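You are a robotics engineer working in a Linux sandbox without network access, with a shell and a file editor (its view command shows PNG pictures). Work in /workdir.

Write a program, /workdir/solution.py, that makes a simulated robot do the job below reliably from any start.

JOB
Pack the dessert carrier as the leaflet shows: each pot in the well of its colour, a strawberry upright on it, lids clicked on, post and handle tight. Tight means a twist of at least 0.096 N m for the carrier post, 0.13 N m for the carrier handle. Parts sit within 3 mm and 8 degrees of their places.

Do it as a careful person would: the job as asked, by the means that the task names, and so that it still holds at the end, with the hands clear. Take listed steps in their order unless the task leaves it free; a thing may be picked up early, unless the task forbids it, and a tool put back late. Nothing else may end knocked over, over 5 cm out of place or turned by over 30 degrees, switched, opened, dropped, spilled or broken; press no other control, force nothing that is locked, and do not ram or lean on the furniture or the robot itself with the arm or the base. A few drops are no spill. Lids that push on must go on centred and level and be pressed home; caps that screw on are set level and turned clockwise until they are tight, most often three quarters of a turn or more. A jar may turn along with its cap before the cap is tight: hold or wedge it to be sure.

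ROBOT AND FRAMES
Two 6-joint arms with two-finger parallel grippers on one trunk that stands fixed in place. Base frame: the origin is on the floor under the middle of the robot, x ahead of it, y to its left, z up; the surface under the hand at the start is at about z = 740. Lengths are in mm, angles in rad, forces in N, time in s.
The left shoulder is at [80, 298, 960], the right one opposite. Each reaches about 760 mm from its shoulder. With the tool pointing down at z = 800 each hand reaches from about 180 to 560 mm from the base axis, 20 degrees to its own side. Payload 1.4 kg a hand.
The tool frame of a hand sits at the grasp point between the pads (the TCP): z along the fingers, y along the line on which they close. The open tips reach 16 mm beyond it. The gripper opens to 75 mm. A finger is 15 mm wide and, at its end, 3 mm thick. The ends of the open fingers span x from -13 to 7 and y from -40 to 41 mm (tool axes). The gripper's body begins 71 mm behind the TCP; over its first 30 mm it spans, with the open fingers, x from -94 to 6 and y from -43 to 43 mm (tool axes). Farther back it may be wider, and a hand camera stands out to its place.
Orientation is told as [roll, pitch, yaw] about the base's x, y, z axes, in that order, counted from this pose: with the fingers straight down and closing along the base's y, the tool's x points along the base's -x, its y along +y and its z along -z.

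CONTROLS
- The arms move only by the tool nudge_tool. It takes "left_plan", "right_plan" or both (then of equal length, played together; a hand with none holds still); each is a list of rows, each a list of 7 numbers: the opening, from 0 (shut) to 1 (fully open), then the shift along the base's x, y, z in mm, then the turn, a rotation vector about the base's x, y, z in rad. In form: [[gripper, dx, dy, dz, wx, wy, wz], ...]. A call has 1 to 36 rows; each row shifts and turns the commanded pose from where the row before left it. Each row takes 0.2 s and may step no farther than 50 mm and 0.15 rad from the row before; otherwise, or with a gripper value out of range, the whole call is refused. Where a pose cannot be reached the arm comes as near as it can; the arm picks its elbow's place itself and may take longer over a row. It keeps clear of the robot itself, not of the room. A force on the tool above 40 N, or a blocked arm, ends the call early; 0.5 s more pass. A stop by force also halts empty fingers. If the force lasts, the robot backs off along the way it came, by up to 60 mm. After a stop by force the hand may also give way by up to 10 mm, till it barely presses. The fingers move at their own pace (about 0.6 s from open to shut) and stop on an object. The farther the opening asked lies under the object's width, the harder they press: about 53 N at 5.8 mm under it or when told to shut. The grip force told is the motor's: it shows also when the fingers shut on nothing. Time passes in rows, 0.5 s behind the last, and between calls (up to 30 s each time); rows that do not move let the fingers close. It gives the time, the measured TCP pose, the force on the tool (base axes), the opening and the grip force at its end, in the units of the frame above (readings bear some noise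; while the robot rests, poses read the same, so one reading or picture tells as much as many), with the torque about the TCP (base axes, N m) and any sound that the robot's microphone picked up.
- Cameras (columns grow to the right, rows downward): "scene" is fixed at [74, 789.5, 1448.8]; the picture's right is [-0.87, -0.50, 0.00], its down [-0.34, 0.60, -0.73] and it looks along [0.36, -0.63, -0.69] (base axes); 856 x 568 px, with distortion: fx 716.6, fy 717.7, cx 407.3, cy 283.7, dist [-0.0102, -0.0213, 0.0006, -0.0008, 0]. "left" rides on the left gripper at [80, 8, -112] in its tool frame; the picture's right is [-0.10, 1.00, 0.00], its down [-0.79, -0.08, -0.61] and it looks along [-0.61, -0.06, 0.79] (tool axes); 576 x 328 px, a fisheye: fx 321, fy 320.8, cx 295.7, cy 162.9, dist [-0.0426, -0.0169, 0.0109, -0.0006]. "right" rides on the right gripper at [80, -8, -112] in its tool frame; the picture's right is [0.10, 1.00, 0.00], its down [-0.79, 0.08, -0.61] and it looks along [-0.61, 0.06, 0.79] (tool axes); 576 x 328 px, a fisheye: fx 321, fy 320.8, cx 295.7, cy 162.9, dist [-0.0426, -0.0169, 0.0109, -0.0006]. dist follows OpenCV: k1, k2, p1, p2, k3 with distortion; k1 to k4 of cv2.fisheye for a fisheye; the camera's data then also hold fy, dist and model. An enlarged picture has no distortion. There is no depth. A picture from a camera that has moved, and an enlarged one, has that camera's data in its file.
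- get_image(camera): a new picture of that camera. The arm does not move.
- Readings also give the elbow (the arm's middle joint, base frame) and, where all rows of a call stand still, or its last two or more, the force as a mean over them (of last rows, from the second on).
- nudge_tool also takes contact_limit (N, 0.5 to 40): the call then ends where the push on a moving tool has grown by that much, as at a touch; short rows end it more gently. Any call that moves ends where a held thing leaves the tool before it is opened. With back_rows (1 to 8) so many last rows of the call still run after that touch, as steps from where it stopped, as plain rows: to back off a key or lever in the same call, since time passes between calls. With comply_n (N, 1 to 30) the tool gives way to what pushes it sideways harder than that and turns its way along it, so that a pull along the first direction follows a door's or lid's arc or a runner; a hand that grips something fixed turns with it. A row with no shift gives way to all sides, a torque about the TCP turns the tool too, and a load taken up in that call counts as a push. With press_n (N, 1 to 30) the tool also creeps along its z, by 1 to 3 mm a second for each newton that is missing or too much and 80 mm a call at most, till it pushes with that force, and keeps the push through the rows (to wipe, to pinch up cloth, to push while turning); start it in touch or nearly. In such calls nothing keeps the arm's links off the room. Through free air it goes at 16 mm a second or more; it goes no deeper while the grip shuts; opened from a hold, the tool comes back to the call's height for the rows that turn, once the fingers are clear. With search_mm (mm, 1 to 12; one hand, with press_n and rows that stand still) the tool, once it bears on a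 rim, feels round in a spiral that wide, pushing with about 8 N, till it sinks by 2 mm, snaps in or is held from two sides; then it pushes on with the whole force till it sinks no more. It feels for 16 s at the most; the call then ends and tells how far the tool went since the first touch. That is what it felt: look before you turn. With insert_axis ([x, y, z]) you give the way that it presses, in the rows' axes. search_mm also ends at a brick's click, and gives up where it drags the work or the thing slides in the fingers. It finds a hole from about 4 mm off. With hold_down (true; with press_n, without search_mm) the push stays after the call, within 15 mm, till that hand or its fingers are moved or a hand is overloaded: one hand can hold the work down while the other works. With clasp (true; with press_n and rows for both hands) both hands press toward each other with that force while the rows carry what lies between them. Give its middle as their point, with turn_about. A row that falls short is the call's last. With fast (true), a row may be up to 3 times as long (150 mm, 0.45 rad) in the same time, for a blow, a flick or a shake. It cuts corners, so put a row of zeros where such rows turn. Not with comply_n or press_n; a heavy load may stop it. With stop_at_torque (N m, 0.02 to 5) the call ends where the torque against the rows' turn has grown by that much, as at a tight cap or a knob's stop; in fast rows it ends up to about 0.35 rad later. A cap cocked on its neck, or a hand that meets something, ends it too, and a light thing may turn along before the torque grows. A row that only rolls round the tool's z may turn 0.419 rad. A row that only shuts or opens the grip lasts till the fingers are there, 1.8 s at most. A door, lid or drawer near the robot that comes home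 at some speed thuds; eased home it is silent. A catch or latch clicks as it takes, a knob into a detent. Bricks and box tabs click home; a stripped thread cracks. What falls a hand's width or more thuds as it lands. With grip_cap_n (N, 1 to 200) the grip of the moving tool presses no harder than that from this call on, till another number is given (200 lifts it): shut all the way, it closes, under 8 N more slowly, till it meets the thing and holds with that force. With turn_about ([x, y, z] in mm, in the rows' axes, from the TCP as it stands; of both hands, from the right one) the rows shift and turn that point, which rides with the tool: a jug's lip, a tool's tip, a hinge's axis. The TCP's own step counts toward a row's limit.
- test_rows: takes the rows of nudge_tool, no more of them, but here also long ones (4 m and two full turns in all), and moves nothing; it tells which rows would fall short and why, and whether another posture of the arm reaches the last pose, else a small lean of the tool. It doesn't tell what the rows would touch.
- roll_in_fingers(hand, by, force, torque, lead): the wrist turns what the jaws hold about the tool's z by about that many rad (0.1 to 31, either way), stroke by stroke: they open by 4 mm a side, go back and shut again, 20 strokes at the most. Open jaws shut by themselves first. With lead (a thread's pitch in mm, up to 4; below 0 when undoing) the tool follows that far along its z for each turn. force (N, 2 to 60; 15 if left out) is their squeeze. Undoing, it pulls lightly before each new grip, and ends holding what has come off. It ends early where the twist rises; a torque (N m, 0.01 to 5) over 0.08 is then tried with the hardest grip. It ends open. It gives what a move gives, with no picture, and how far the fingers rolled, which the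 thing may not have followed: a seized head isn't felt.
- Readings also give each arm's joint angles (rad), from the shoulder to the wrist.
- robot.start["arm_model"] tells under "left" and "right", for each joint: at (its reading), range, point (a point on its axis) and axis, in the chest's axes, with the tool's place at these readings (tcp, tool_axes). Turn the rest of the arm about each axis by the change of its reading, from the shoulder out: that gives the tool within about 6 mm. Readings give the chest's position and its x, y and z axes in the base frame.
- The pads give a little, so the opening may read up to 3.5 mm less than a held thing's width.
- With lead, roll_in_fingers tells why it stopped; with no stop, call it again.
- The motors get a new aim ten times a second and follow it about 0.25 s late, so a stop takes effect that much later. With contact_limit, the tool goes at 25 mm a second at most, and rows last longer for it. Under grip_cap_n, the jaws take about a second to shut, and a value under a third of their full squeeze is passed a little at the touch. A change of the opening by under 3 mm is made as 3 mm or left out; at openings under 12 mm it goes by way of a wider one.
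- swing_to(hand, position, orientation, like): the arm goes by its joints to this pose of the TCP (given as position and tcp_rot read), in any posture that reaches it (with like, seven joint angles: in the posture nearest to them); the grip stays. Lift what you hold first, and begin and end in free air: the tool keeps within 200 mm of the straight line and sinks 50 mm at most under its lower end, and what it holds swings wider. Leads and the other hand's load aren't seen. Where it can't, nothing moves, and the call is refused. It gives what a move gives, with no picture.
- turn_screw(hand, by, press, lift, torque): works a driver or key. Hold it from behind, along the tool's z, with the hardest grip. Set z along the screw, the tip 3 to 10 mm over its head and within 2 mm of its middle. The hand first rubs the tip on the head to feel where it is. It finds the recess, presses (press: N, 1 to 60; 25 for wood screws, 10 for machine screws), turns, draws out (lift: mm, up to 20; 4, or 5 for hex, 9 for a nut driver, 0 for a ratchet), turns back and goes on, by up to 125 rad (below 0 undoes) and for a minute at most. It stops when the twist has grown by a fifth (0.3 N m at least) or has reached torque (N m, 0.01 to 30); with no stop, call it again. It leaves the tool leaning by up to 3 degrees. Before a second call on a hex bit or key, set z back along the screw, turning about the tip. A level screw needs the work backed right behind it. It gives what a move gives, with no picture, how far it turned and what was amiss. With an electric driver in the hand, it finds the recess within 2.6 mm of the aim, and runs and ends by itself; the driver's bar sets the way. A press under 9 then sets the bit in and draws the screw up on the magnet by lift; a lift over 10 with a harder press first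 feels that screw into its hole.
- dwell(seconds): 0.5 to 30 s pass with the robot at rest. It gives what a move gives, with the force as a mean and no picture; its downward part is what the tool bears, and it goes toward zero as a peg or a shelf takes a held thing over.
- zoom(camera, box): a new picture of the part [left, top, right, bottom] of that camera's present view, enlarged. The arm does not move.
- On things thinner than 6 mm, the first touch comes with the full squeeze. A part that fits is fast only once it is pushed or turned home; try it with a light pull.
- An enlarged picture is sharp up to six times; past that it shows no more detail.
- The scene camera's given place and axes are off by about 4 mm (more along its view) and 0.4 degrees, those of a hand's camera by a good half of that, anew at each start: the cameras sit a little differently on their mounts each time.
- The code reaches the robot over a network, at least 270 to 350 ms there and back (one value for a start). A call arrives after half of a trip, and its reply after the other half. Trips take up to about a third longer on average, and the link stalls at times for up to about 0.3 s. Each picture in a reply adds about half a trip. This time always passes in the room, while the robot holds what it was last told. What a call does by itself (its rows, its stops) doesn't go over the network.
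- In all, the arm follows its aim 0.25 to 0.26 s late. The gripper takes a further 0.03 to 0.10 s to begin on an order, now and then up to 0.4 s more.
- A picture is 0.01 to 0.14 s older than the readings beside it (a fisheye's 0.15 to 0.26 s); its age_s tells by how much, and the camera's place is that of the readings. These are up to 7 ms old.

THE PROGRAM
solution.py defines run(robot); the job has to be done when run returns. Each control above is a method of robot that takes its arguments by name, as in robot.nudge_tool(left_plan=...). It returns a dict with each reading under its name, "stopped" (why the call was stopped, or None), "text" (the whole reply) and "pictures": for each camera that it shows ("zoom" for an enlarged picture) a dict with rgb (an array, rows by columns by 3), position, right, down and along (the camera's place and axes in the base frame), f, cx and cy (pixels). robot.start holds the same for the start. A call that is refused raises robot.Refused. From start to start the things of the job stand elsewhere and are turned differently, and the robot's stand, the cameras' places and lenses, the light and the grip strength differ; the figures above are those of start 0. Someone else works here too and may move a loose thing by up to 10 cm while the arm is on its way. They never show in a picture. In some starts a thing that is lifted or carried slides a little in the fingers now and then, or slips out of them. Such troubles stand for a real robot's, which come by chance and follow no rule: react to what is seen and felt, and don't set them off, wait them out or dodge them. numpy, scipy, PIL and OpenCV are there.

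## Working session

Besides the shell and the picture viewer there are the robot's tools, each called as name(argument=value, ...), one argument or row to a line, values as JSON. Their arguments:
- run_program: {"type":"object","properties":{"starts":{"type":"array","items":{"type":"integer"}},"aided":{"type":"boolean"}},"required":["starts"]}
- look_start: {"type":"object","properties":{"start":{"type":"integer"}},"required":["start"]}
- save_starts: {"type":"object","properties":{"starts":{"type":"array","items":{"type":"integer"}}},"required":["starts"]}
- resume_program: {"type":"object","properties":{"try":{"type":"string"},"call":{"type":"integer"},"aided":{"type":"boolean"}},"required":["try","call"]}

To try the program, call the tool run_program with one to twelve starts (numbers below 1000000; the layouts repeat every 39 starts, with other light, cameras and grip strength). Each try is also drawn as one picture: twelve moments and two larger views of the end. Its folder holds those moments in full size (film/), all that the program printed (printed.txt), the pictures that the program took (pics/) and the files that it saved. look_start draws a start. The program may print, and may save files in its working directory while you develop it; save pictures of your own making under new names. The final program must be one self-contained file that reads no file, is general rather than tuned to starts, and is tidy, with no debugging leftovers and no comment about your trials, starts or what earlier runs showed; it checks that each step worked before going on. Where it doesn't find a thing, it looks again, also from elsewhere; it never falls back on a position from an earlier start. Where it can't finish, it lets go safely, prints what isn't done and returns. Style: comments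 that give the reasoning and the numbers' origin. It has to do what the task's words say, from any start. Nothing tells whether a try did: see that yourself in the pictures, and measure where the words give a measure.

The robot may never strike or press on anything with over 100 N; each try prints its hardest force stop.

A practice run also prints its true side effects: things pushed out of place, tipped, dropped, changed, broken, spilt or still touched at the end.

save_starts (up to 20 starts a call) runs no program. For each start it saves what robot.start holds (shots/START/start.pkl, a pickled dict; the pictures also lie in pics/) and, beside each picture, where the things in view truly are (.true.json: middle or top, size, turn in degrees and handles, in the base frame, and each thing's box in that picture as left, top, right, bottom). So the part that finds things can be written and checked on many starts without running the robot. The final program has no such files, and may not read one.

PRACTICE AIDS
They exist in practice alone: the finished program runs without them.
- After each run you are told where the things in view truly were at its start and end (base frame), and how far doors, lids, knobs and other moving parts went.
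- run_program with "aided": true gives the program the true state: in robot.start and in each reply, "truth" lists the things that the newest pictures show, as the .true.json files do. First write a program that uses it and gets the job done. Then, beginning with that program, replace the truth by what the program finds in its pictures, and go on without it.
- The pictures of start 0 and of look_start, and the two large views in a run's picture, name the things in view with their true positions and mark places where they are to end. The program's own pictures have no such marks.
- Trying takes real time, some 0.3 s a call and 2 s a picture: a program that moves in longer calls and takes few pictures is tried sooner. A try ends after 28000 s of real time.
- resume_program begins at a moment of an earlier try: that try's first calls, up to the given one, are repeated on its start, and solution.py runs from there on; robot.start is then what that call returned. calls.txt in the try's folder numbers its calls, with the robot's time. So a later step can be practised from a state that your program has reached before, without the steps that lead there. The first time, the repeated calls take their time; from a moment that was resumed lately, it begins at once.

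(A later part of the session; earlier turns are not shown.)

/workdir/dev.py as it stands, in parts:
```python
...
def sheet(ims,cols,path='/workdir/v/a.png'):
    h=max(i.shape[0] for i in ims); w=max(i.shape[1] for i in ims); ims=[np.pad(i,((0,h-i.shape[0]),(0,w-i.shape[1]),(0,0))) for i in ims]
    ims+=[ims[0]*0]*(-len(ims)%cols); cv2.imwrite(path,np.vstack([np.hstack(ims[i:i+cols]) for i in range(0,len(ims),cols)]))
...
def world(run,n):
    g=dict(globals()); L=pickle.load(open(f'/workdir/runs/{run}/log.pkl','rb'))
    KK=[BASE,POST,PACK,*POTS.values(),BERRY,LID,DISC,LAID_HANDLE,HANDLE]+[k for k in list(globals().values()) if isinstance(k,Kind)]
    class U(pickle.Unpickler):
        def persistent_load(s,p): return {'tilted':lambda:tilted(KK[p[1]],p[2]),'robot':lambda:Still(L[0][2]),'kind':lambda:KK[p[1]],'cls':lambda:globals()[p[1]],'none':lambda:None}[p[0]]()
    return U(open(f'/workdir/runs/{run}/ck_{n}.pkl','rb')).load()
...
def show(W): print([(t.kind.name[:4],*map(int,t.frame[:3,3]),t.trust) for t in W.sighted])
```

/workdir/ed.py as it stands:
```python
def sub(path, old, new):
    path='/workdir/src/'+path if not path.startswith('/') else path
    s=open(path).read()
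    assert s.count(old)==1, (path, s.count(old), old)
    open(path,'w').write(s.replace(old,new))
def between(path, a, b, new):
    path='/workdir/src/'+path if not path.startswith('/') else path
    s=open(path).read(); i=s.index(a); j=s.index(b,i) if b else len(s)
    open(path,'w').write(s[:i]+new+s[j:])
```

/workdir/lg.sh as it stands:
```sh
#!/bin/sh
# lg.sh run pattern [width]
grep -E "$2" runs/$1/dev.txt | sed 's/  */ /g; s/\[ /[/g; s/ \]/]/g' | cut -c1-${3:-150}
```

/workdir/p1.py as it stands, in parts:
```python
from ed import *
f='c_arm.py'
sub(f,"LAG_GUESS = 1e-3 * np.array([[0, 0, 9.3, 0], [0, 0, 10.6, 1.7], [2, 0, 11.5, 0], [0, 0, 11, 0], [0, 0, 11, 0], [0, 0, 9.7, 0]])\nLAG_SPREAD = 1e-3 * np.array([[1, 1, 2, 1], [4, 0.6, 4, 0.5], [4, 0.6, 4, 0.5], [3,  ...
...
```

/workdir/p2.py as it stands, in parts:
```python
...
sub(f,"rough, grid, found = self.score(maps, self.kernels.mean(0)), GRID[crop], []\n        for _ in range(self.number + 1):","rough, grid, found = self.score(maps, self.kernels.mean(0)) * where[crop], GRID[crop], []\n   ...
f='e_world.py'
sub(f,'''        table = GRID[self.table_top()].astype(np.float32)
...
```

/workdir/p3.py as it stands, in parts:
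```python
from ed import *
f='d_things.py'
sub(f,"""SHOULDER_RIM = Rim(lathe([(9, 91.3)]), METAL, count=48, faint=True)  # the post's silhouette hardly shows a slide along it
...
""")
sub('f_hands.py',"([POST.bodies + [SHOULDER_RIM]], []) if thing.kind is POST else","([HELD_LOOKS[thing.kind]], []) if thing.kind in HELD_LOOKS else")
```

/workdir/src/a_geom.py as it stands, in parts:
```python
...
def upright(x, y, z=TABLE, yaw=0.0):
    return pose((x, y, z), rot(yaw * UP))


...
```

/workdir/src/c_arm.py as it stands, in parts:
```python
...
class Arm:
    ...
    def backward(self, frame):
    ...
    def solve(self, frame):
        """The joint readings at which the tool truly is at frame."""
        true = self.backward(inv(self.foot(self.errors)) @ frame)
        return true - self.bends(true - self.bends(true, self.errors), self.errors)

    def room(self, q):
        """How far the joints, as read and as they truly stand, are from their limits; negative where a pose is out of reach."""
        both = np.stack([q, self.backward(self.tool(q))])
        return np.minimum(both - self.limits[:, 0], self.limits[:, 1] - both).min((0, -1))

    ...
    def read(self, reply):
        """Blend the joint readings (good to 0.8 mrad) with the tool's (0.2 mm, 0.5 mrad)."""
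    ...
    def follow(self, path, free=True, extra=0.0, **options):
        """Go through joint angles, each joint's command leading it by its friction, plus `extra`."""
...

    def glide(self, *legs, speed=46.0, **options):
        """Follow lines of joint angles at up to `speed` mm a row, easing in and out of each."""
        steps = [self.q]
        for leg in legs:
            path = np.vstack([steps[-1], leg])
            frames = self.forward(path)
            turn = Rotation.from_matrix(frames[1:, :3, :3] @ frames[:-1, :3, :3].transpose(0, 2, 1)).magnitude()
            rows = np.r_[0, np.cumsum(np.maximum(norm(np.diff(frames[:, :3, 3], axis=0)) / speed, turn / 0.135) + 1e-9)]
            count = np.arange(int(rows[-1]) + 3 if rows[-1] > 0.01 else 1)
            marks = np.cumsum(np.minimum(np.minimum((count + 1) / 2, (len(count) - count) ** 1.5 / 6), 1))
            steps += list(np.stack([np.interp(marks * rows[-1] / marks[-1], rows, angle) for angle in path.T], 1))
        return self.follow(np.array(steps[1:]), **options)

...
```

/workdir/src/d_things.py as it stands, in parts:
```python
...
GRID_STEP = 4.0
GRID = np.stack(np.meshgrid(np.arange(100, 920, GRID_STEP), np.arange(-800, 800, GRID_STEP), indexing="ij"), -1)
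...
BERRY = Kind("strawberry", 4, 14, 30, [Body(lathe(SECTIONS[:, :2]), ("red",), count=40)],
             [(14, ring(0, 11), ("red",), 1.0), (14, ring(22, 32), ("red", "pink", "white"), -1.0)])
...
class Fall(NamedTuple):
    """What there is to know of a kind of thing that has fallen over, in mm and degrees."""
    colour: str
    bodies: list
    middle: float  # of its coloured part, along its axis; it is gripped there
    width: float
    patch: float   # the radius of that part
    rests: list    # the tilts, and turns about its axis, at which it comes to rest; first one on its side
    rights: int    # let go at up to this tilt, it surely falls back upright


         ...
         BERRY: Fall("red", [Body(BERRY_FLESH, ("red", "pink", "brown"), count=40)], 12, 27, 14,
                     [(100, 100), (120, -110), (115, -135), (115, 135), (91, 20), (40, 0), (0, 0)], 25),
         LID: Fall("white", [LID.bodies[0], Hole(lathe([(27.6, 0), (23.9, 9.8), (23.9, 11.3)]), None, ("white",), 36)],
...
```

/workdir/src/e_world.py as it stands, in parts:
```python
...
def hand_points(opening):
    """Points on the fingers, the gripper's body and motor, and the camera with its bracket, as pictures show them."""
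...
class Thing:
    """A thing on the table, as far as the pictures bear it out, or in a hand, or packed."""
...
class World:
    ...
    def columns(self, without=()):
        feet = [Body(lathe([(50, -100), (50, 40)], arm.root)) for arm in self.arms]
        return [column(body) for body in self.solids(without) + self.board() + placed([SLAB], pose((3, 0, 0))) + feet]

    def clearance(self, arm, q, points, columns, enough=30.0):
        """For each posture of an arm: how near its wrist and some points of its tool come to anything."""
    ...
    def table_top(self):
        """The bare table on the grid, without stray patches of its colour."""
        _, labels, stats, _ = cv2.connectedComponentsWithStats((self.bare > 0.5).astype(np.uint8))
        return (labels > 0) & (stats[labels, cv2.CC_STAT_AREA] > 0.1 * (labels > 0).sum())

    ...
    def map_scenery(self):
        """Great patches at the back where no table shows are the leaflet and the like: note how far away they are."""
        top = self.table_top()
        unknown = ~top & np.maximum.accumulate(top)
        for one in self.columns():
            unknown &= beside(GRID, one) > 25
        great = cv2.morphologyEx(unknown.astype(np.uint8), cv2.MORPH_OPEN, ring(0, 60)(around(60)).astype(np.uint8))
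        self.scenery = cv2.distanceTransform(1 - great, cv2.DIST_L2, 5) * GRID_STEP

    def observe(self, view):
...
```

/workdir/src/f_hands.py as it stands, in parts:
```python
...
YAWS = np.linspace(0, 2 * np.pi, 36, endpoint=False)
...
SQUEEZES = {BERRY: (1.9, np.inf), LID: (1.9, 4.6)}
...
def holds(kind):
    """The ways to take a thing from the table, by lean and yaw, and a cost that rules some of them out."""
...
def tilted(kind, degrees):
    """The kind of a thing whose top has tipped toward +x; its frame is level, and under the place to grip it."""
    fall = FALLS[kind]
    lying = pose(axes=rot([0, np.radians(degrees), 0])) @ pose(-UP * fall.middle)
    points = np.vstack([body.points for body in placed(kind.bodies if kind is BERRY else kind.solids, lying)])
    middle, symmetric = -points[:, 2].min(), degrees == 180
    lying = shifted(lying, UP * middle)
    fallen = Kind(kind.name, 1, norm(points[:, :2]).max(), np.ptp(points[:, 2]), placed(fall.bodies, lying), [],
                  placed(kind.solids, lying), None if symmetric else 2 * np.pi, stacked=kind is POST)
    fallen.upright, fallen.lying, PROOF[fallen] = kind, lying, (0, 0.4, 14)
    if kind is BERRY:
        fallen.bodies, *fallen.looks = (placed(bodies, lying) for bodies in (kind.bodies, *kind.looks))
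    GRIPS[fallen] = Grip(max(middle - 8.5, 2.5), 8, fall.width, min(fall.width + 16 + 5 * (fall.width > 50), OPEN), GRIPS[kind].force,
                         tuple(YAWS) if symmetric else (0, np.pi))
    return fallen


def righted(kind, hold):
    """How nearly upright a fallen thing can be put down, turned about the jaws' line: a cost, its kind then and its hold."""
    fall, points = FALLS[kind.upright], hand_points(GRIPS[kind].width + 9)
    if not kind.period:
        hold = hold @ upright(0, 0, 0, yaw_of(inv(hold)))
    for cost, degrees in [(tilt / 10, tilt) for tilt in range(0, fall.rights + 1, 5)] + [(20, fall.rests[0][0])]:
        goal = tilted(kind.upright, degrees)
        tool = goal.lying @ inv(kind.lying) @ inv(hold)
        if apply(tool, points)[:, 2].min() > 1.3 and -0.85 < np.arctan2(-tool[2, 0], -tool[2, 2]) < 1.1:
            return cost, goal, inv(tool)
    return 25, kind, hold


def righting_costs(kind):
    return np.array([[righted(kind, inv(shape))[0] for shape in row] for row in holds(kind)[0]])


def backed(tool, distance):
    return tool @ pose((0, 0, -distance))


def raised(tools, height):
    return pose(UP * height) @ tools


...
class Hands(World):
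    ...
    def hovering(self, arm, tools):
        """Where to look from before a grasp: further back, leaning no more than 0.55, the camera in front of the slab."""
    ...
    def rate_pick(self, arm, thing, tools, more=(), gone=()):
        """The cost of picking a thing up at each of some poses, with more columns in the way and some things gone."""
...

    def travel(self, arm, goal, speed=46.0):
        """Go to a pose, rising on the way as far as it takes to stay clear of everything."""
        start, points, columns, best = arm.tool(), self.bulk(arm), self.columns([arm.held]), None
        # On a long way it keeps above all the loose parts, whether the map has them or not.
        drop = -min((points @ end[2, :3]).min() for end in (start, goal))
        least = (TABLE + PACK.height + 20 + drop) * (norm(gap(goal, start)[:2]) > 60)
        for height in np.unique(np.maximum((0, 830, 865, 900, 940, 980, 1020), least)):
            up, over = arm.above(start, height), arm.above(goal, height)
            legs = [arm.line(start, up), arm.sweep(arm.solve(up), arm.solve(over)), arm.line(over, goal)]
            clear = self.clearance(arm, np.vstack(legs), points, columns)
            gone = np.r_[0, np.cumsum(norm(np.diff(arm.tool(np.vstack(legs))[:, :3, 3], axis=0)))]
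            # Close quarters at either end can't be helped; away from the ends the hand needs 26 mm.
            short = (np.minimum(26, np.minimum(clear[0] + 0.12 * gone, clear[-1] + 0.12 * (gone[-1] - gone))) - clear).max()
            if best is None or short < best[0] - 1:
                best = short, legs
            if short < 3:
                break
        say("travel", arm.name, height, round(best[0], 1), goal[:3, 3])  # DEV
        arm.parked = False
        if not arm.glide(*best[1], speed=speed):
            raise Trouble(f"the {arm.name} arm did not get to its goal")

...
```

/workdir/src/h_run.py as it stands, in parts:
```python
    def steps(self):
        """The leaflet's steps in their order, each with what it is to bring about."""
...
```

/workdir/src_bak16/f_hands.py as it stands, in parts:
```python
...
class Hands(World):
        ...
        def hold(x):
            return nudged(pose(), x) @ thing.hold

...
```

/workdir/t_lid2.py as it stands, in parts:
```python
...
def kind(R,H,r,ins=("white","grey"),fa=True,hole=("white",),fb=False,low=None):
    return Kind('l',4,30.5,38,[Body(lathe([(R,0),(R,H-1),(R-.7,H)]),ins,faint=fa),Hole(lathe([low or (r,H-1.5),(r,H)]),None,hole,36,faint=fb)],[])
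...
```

```bash
cd /workdir && cat > p4.py <<'E'
from ed import *
f='d_things.py'
sub(f,"    rights: int    # let go at up to this tilt, it surely falls back upright","    rights: int    # let go at up to this tilt, it falls back upright, or at least not onto its side")
sub(f,"[(100, 100), (120, -110), (115, -135), (115, 135), (91, 20), (40, 0), (0, 0)], 25)","[(104, 100), (120, -110), (115, -135), (115, 135), (91, 20), (40, 0), (0, 0)], 40)")
f='f_hands.py'
sub(f,"[(tilt / 10, tilt) for tilt in","[((tilt / 14) ** 2, tilt) for tilt in")
sub(f,"    def travel(self, arm, goal, speed=46.0):","    def travel(self, arm, goal):")
sub(f,"""        if not arm.glide(*best[1], speed=speed):""","""        gently = arm.held and arm.held.kind.upright in SQUEEZES  # what is so lightly held must not be flung about
        if not arm.glide(*best[1], speed=24 if gently else 46):""")
sub('c_arm.py',"def glide(self, *legs, speed=46.0, **options):","def glide(self, *legs, speed):")
sub('c_arm.py',"return self.follow(np.array(steps[1:]), **options)","return self.follow(np.array(steps[1:]))")
E
python3 p4.py; grep -n "travel(.*,.*,.*[0-9])$" src/*.py | head; grep -n "glide(" src/*.py | cut -c1-140; ./lg.sh 031_start195 'anyway straw|TROUBLE|CKPT|STOPPED|plan ' 130 | tail -32; ls runs/031_start195
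```

```text
src/c_arm.py:245:    def glide(self, *legs, speed):
src/c_arm.py:313:            self.glide([self.nearest(target, point, tilt, height)], speed=8)
src/f_hands.py:179:        if not arm.glide(*best[1], speed=24 if gently else 46):
src/f_hands.py:476:        if not arm.glide(arm.line(arm.tool(), goal), speed=speed):
src/f_hands.py:531:        arm.glide(arm.line(arm.tool(), backed(arm.tool(), back)), speed=16)
905 anyway strawberry [724. 124. 748.] (np.float64(0.96), 115, array([0.62, -0.73, -0.29]), array([701. , 134.86, 740.]), np.float
911 anyway strawberry [724. 124. 748.] (np.float64(0.98), 117, array([0.61, -0.74, -0.29]), array([700.29, 134.77, 740.]), np.floa
911 TROUBLE the fallen strawberry could not be stood up
947 anyway strawberry [704. 132. 757.] (np.float64(0.97), 116, array([0.59, -0.76, -0.29]), array([700.51, 135.17, 740.]), np.floa
953 anyway strawberry [724. 144. 748.] (np.float64(0.93), 112, array([0.61, -0.74, -0.28]), array([700.41, 135.39, 740.]), np.floa
959 anyway strawberry [724. 144. 748.] (np.float64(0.97), 116, array([0.62, -0.73, -0.3]), array([700.16, 135.45, 740.]), np.float
965 anyway strawberry [724. 144. 748.] (np.float64(0.98), 117, array([0.6 , -0.75, -0.28]), array([700.83, 135.31, 740.]), np.floa
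971 anyway strawberry [724. 124. 748.] (np.float64(0.95), 114, array([0.62, -0.74, -0.26]), array([700.96, 134.71, 740.]), np.floa
977 anyway strawberry [724. 124. 748.] (np.float64(0.98), 118, array([0.61, -0.74, -0.27]), array([701.32, 134.94, 740.]), np.floa
977 TROUBLE the fallen strawberry could not be stood up
1013 anyway strawberry [704. 132. 757.] (np.float64(0.95), 114, array([0.6 , -0.75, -0.29]), array([700.38, 135.43, 740.]), np.flo
1019 anyway strawberry [724. 144. 748.] (np.float64(0.96), 115, array([0.61, -0.75, -0.26]), array([700.52, 135.36, 740.]), np.flo
1025 anyway strawberry [724. 144. 748.] (np.float64(0.96), 115, array([0.63, -0.72, -0.28]), array([700.38, 135.41, 740.]), np.flo
1031 anyway strawberry [724. 144. 748.] (np.float64(0.95), 114, array([0.61, -0.74, -0.27]), array([700.41, 135.49, 740.]), np.flo
1037 anyway strawberry [724. 144. 748.] (np.float64(0.96), 115, array([0.64, -0.71, -0.28]), array([700.33, 135.3 , 740.]), np.flo
1043 anyway strawberry [724. 144. 748.] (np.float64(0.97), 116, array([0.57, -0.75, -0.32]), array([700.93, 135.47, 740.]), np.flo
1043 TROUBLE the fallen strawberry could not be stood up
1079 anyway strawberry [700. 132. 757.] (np.float64(0.97), 116, array([0.62, -0.74, -0.27]), array([699.83, 135.48, 740.]), np.flo
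1085 anyway strawberry [724. 128. 748.] (np.float64(0.95), 114, array([0.61, -0.74, -0.29]), array([700.9 , 134.81, 740.]), np.flo
1091 anyway strawberry [724. 124. 748.] (np.float64(0.93), 112, array([0.62, -0.74, -0.27]), array([700.48, 134.96, 740.]), np.flo
1097 anyway strawberry [724. 124. 748.] (np.float64(0.96), 115, array([0.62, -0.73, -0.28]), array([700.87, 134.84, 740.]), np.flo
1103 anyway strawberry [724. 124. 748.] (np.float64(0.92), 111, array([0.62, -0.74, -0.26]), array([700.83, 134.94, 740.]), np.flo
1109 anyway strawberry [724. 124. 748.] (np.float64(0.94), 113, array([0.6 , -0.75, -0.29]), array([700.33, 135.14, 740.]), np.flo
1109 TROUBLE the fallen strawberry could not be stood up
1145 anyway strawberry [704. 132. 757.] (np.float64(0.95), 114, array([0.6 , -0.75, -0.29]), array([700.81, 135.33, 740.]), np.flo
1151 anyway strawberry [724. 124. 748.] (np.float64(0.95), 114, array([0.62, -0.73, -0.28]), array([700.67, 135.13, 740.]), np.flo
1157 anyway strawberry [724. 124. 748.] (np.float64(0.95), 114, array([0.6 , -0.74, -0.29]), array([700.43, 135.18, 740.]), np.flo
1163 anyway strawberry [724. 124. 748.] (np.float64(0.96), 115, array([0.6 , -0.75, -0.27]), array([700.73, 135.03, 740.]), np.flo
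1169 anyway strawberry [724. 124. 748.] (np.float64(0.97), 116, array([0.62, -0.73, -0.28]), array([700.65, 134.79, 740.]), np.flo
1175 anyway strawberry [724. 124. 748.] (np.float64(0.98), 117, array([0.62, -0.74, -0.26]), array([701.22, 134.52, 740.]), np.flo
1175 TROUBLE the fallen strawberry could not be stood up
1175 CKPT put a strawberry on the brown pot None
calls.txt
ck_1175.pkl
ck_224.pkl
ck_245.pkl
ck_381.pkl
ck_411.pkl
ck_432.pkl
ck_48.pkl
ck_62.pkl
ck_628.pkl
ck_711.pkl
ck_755.pkl
ck_87.pkl
ck_875.pkl
dev.txt
film
film.png
keep.pkl
log.pkl
pics
printed.txt
solution.py
```

```bash
cd /workdir && cat > t_e8.py <<'E'
exec(open('dev.py').read())
W=world('031_start195',1175); W.arms[0].partner,W.arms[1].partner=W.arms[::-1]
show(W); print(W.base.frame[:3,3])
k=tilted(BERRY,106); t=Thing(k,upright(700.5,135,yaw=np.arctan2(-.75,.61)),3)
sh=holds(k)[0]; tools=t.frame@sh
for arm in W.arms:
    print(arm.name,'room',arm.room(arm.solve(tools)).T); print(W.rate_pick(arm,t,tools).T)
    s=W.scenery; W.scenery=s*0+999; print('no scenery',W.rate_pick(arm,t,tools).T); W.scenery=s
im=np.dstack([W.table_top()*120,(W.scenery<=0)*255,W.green*255]).astype(np.uint8); c=((np.array([700,135])-GRID[0,0])/4).astype(int); cv2.circle(im,(int(c[1]),int(c[0])),3,(255,255,255),-1)
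a=cv2.resize(im[::-1,::-1],None,fx=2,fy=2,interpolation=0); b=cv2.imread(sorted(glob.glob('runs/031_start195/film/*.png'))[-1]); sheet([a,b],2)
E
python3 t_e8.py
```

```text
[('pink', 614, 313, 739, 1.5), ('lid', 326, -231, 739, 2.5), ('lid', 321, -101, 740, 2.5), ('lid', 560, -158, 740, 2.5), ('keep', 700, -265, 740, 2.5), ('lid', 435, -159, 740, 2.5), ('lid', 421, 87, 740, 0.36), ('hand', 312, -355, 740, 2.5)]
[438.36  33.1  740.  ]
left room [[-0.31 -0.31 -0.31 -0.31 -0.31 -0.31 -0.31 -0.31 -0.31 -0.31 -0.31  0.13]
 [-0.43 -0.44 -0.46 -0.49 -0.52 -0.56 -0.62 -0.68 -0.72 -0.77 -0.8  -0.86]]
[[100.   100.   100.   100.   100.   100.   100.   100.37 100.59 100.77 100.9  106.62]
 [100.   100.   100.   100.   100.   100.   100.   100.37 100.59 100.77 100.9  101.09]]
no scenery [[100.   100.   100.   100.   100.   100.   100.   100.37 100.59 100.77 100.9  106.62]
 [100.   100.   100.   100.   100.   100.   100.   100.37 100.59 100.77 100.9  101.09]]
right room [[-0.31 -0.31 -0.31 -0.31 -0.31 -0.31 -0.31 -0.31 -0.31 -0.31 -0.31 -0.31]
 [-0.31 -0.31 -0.31 -0.31 -0.31 -0.31 -0.31 -0.31 -0.31 -0.31 -0.31 -0.31]]
[[100.   100.   100.   100.   100.   100.   100.   100.37 100.59 100.77 100.9  101.09]
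 [100.   100.   100.   100.   100.   100.   100.   100.37 100.59 100.77 100.9  101.09]]
no scenery [[100.   100.   100.   100.   100.   100.   100.   100.37 100.59 100.77 100.9  101.09]
 [100.   100.   100.   100.   100.   100.   100.   100.37 100.59 100.77 100.9  101.09]]
```

View /workdir/v/a.png

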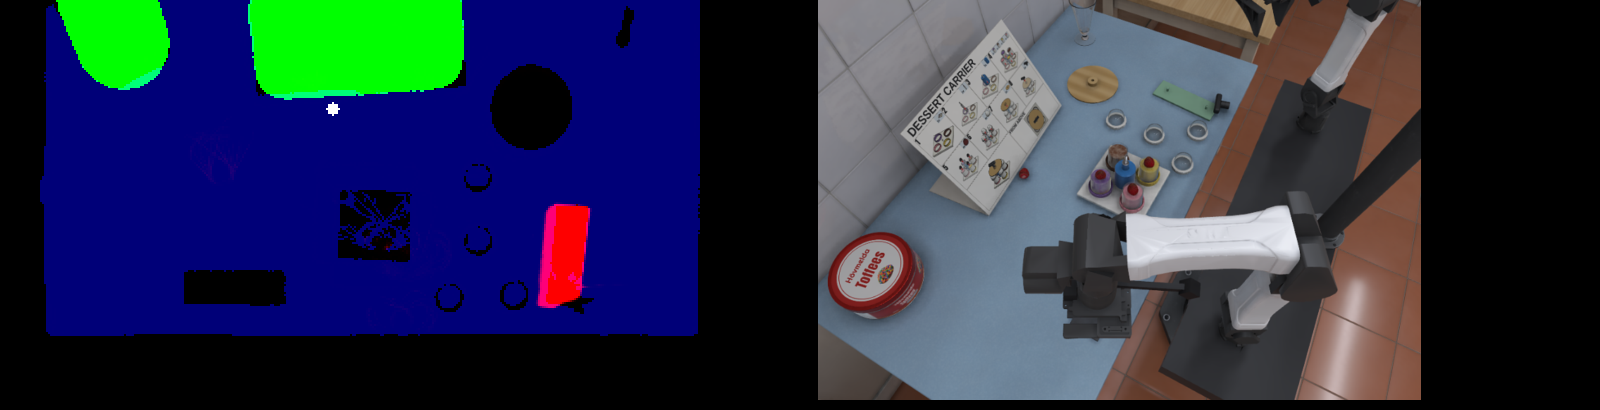

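```bash
cd /workdir && cat > p5.py <<'E'
from ed import *
f='f_hands.py'
sub(f,"""                         tuple(YAWS) if symmetric else (0, np.pi))""","""                         tuple(YAWS) if symmetric else tuple(YAWS[::3]) if kind is BERRY else (0, np.pi))""")
between(f,"    for cost, degrees in [((tilt / 14)","        goal = tilted","""    askew = abs(hold[1, 0])  # what lies askew between the jaws can only be taken to a better place
    goals = [((tilt / 14) ** 2, tilt) for tilt in range(0, fall.rights + 1, 5) if askew < 0.25]
    for cost, degrees in goals + [(20 + 4 * askew, fall.rests[0][0])]:
""")
E
python3 p5.py; python3 t_e8.py | cut -c1-120 | sed -n 15,27p; cat > t_e9.py <<'E'
exec(open('dev.py').read())
np.set_printoptions(precision=1)
for deg in (40,91,106,120,126):
    t0=time.time(); k=tilted(BERRY,deg); c=righting_costs(k); print(deg,round(time.time()-t0,2)); print(c.T[[0,1,6]])
E
python3 t_e9.py
```

```text
[[100.   100.   100.   100.   100.   100.   100.   100.37 100.59 100.77 100.9  106.62]
 [100.   100.   100.   100.   100.   100.   100.   100.55 100.87 103.29 101.33 101.61]
 [100.   100.   100.   100.   100.   100.   100.   100.58 100.92 101.21 103.47 101.72]
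 [100.   100.   100.   100.   100.   100.   100.   100.45 100.73 100.95 101.11 101.34]
 [100.   100.   100.   100.   100.   100.   100.   100.21 100.33 100.44 100.51 100.62]
 [100.   100.   100.   100.   100.   100.   100.   100.09 100.15 100.19 100.23 100.27]
 [100.   100.   100.   100.   100.   100.   100.   100.37 100.59 100.77 100.9  101.09]
 [100.   100.   100.   100.   100.   100.   100.   100.55 100.87 101.14 101.33 101.61]
 [100.   100.   100.   100.   100.   100.   100.   100.58 100.92 101.21 101.41 101.7 ]
 [100.   100.   100.   100.   100.   100.   100.   100.45 100.73 100.95 101.11 101.34]
 [100.   100.   100.   100.   100.   100.   100.   100.21 100.33 100.44 100.51 100.62]
 [100.   100.   100.   100.   100.   100.   100.   100.09 100.15 100.19 100.23 100.27]]
no scenery [[100.   100.   100.   100.   100.   100.   100.   100.37 100.59 100.77 100.9  106.62]
40 0.06
[[ 0.   0.   0.   0.   0.   0.5  2.   3.2  4.6  6.2  8.2 20. ]
 [25.  25.  25.  25.  25.  25.  25.  25.  25.  25.  25.  25. ]
 [ 3.2  1.1  0.1  0.   0.   0.   0.   0.   0.   0.   0.   0. ]]
91 0.06
[[ 2.   3.2  6.2 20.  20.  20.  20.  20.  20.  20.  20.  20. ]
 [22.  22.  25.  22.  22.  22.  22.  22.  22.  22.  22.  22. ]
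 [20.  20.  20.  20.   8.2  6.2  3.2  1.1  0.5  0.1  0.   0. ]]
106 0.06
[[ 6.2  8.2 20.  20.  20.  20.  20.  20.  20.  20.  25.  25. ]
 [22.  22.  22.  22.  22.  22.  22.  22.  22.  22.  25.  25. ]
 [20.  20.  20.  20.  20.  20.   8.2  4.6  3.2  2.   1.1  0.5]]
120 0.06
[[20.  20.  20.  20.  20.  20.  20.  25.  25.  25.  25.  25. ]
 [22.  22.  25.  25.  22.  22.  22.  22.  25.  25.  25.  25. ]
 [20.  20.  20.  20.  20.  20.  20.  20.   8.2  6.2  4.6  3.2]]
126 0.06
[[20.  20.  20.  20.  20.  20.  20.  25.  25.  25.  25.  25. ]
 [22.  25.  25.  25.  25.  25.  25.  25.  25.  25.  25.  25. ]
 [25.  20.  20.  20.  20.  20.  20.  20.  20.   8.2  6.2  4.6]]
```

```bash
cd /workdir && cat >> t_e8.py <<'E'
print('-----'); arm=W.arms[0]; T=tools[6:,:3]; hover=W.hovering(arm,T)
for n,P in (('at',T),('b24',backed(T,24)),('hover',hover),('raised',raised(T,35))):
    q=arm.solve(P); print(n,'room',arm.room(q).T.round(2).tolist(),'elb',q[:,1,2],'true',arm.backward(P)[:,1,2]); print('   clear',W.clearance(arm,q,hand_points(43),W.columns([t])).T.round(0).tolist())
E
python3 t_e8.py | sed -n '/-----/,$p'
```

```text
-----
at room [[-0.31, -0.31, -0.31, -0.31, -0.31, 0.13], [-0.31, -0.31, -0.31, 0.21, 0.37, 0.56], [-0.31, -0.31, -0.31, -0.01, 0.21, 0.43]] elb [0.24 0.24 0.24 0.76 0.92 1.11] true [0.24 0.24 0.8  1.01 1.13 1.28]
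   clear [[1.0, 8.0, 4.0, 0.0, 0.0, -51.0], [5.0, 0.0, 0.0, 0.0, 0.0, -51.0], [3.0, 10.0, 8.0, -1.0, -1.0, -51.0]]
b24 room [[-0.31, -0.31, -0.31, -0.31, 0.08, 0.34], [-0.31, -0.31, 0.19, 0.44, 0.58, 0.74], [-0.31, -0.31, -0.07, 0.28, 0.43, 0.61]] elb [0.24 0.24 0.74 0.99 1.13 1.29] true [0.24 0.69 1.   1.18 1.29 1.44]
   clear [[20.0, 8.0, 0.0, 0.0, 0.0, -17.0], [16.0, 0.0, 0.0, 12.0, 20.0, -17.0], [11.0, 3.0, 11.0, 4.0, 1.0, -17.0]]
hover room [[-0.31, -0.31, -0.31, -0.31, 0.01, 0.24], [-0.31, 0.07, 0.39, 0.58, 0.69, 0.84], [-0.31, -0.31, 0.16, 0.38, 0.5, 0.66]] elb [0.24 0.62 0.94 1.13 1.24 1.39] true [0.24 0.92 1.14 1.3  1.39 1.53]
   clear [[22.0, 23.0, 26.0, 29.0, 30.0, 30.0], [20.0, 30.0, 30.0, 30.0, 30.0, 30.0], [26.0, 30.0, 30.0, 30.0, 30.0, 30.0]]
raised room [[-0.31, -0.31, -0.31, -0.31, -0.31, 0.15], [-0.31, -0.31, -0.31, 0.2, 0.38, 0.58], [-0.31, -0.31, -0.31, -0.03, 0.22, 0.45]] elb [0.24 0.24 0.24 0.75 0.93 1.13] true [0.24 0.24 0.78 1.01 1.13 1.3 ]
   clear [[20.0, 12.0, 4.0, 0.0, 0.0, 0.0], [16.0, 0.0, 0.0, 0.0, 0.0, 8.0], [22.0, 9.0, 8.0, 8.0, 12.0, 3.0]]
```

```bash
cd /workdir && python3 - <<'E'
from ed import *
sub('e_world.py',"""        self.scenery = cv2.distanceTransform(1 - great, cv2.DIST_L2, 5) * GRID_STEP
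""","""        outside, inside = (cv2.distanceTransform(mask, cv2.DIST_L2, 5) * GRID_STEP for mask in (1 - great, great))
        self.scenery = np.maximum(outside, 3.0 * (inside < 14))  # the fringe is mostly shadow: tight, but not barred
""")
E
sed -i "s/^show(W); print(W.base/W.map_scenery(); show(W); print(W.base/" t_e8.py; python3 t_e8.py | sed -n '/-----/,$p' | grep -A1 '^at'; cat modes.py | head -60; cat mk.sh
```

```text
at room [[-0.31, -0.31, -0.31, -0.31, -0.31, 0.13], [-0.31, -0.31, -0.31, 0.21, 0.37, 0.56], [-0.31, -0.31, -0.31, -0.01, 0.21, 0.43]] elb [0.24 0.24 0.24 0.76 0.92 1.11] true [0.24 0.24 0.8  1.01 1.13 1.28]
   clear [[1.0, 9.0, 13.0, 8.0, 4.0, -51.0], [5.0, 8.0, 3.0, 4.0, 10.0, -51.0], [3.0, 10.0, 14.0, -1.0, -1.0, -51.0]]
import dv,sys
M=eval(sys.argv[1]); T=int(sys.argv[2]) if len(sys.argv)>2 else 2; R=sys.argv[3] if len(sys.argv)>3 else ''
open('/workdir/ex12.py','w').write(f'''

TRIES={T}; RESUME='/workdir/runs/{R}'
MODES={[(dv.start(s)['right_position']+dv.start(s)['left_position'],m) for s,m in M.items()]!r}
def dev_steps(W,S):
    p=np.r_[W.robot.start.get('right_position',[0]*3),W.robot.start.get('left_position',[0]*3)]; mode=next((m for q,m in MODES if norm(p-q)<8),'all')
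    if hasattr(W,'dev_last'): S=S[[n for n,_ in S].index(W.dev_last)+1:]; mode=MODES[0][1] if MODES else 'all'
    if mode=='tip':
        def tip():
            t=min(W.loose(BERRY),key=lambda t:norm(t.frame[:2,3]-(299,314))); a=W.arms[0]; W.use(a); a.opening=39
            for yaw in YAWS[::4]:
                for lean in (0.26,-0.3):
                    g=W.hovering(a,t.frame@grasp(GRIPS[BERRY],yaw,lean))
                    if W.roomy(a,g,15): W.travel(a,g); keep('tip',a.look(),t.frame)
        return [S[0],('tip',tip)]
    if mode=='grip':
        def around_it(kind):
            t=min(W.loose(kind),key=lambda t:abs(norm(t.frame[:2,3]-W.arms[int(t.frame[1,3]<0)].root[:2])-370)); a=W.arms[int(t.frame[1,3]<0)]
            sh=grasps(GRIPS[kind],YAWS); c=W.rate_pick(a,t,t.frame@sh)+LEAN_COSTS[:,None]; g=sh[np.unravel_index(c.argmin(),c.shape)]
            GRIPS[kind]=GRIPS[kind]._replace(force=1); W.take(a,t,g); a.held=None; return a,a.width
        def row(a,w,n=1,**k):
            for j in range(1):
                r=W.robot.nudge_tool(**{{a.name+'_plan':[[w/75,0,0,.1*(-1)**i,0,0,0] for i in range(2*n)] if n else [[w/75,0,0,0,0,0,0]]}},**k); a.read(r)
            return f"{{a.width}}/{{a.squeeze}}"
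        def wait(a): a.read(W.robot.dwell(seconds=.5)); return f"{{a.width}}/{{a.squeeze}}"
        def done(a,kind): a.grip(GRIPS[kind].opening); W.move(a,backed(a.tool(),60),16)
        def pos():
            a,w=around_it(BERRY); say('EXP pos',w); o=w+.6
            for rep in range(22):
                row(a,o+5,0,grip_cap_n=200); r=row(a,o,0); f=a.squeeze; say('E pos',round(o,1),r,row(a,o,1) if f>1.2 else '')
                o+=np.clip((f-2.4)/2.3,-.6,.6)
            done(a,BERRY)
        def cap(kind,c,n):
            a,w=around_it(kind); say('EXP cap',kind.name,w)
            for rep in range(n):
                row(a,w+9+rep%5*.7,0,grip_cap_n=200); say('E cap',kind.name[:3],c,row(a,0,0,grip_cap_n=c),row(a,0,1))
            done(a,kind)
        return [S[0],('e1',pos),('e2',lambda:cap(BERRY,1,20)),('e3',lambda:cap(LID,2,8)),S[-1]]
    if mode[:4]=='drop':
        rng=np.random.default_rng(int(abs(p).sum()*10)); P=list(POTS.values()); rng.shuffle(P); D=[]
        def drop(kind,onbase):
            a=W.fetch(kind); t=a.held; g=raised(a.tool(),40)
            if onbase: g=g.copy(); g[:3,3]=W.base.frame[:3,3]+[*rng.uniform(-60,60,2),g[2,3]-TABLE+25]; g=W.put_poses(t,upright(*g[:2,3],TABLE+100)); g=g[a.room(a.solve(g)).argmax()]
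            g=nudged(g,np.r_[0,0,0,rng.uniform(.25,.5)*heading(rng.uniform(0,7))])
            if a.room(a.solve(g))<0: g=raised(a.tool(),40)
            W.travel(a,g); a.held=None; a.opening=OPEN; to=(W.base.frame[:3,3]-g[:3,3])*[1,1,0]; to=to/norm(to)*50
            a.glide(a.line(a.tool(),shifted(a.tool(),to+UP*10))) or a.grip(OPEN); D.append(kind); W.move(a,a.above(a.tool(),960),30)
        def views():
            W.robot.dwell(seconds=10); T={{}}
            for a in W.arms:
                for pl in LOOKOUTS:
                    keep('again',*W.scan(a,[pl]))
                    for t in LOG.L[-1][2].get('truth') or []: T[(t['name'],tuple(t['centre']))]=t
            W.dev_truth=list(T.values())
        def close():
            for t in W.dev_truth:
                if t.get('tilt',0)>5 and 'handle' not in t['name']:
                    c=np.array(t['centre']); a=min(W.arms,key=lambda a:norm(a.root[:2]-c[:2])); W.use(a); say('FALLEN',t['name'],t['centre'],t['tilt'],t['yaw'])
#!/bin/sh
cat src/*.py "$@" log_tail.py > solution.py && python3 -m py_compile solution.py && wc -l solution.py
```

```bash
cd /workdir && python3 modes.py "{}" 5 && ./mk.sh ex12.py && cp solution.py sol_038.py
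```

```text
2589 solution.py
```

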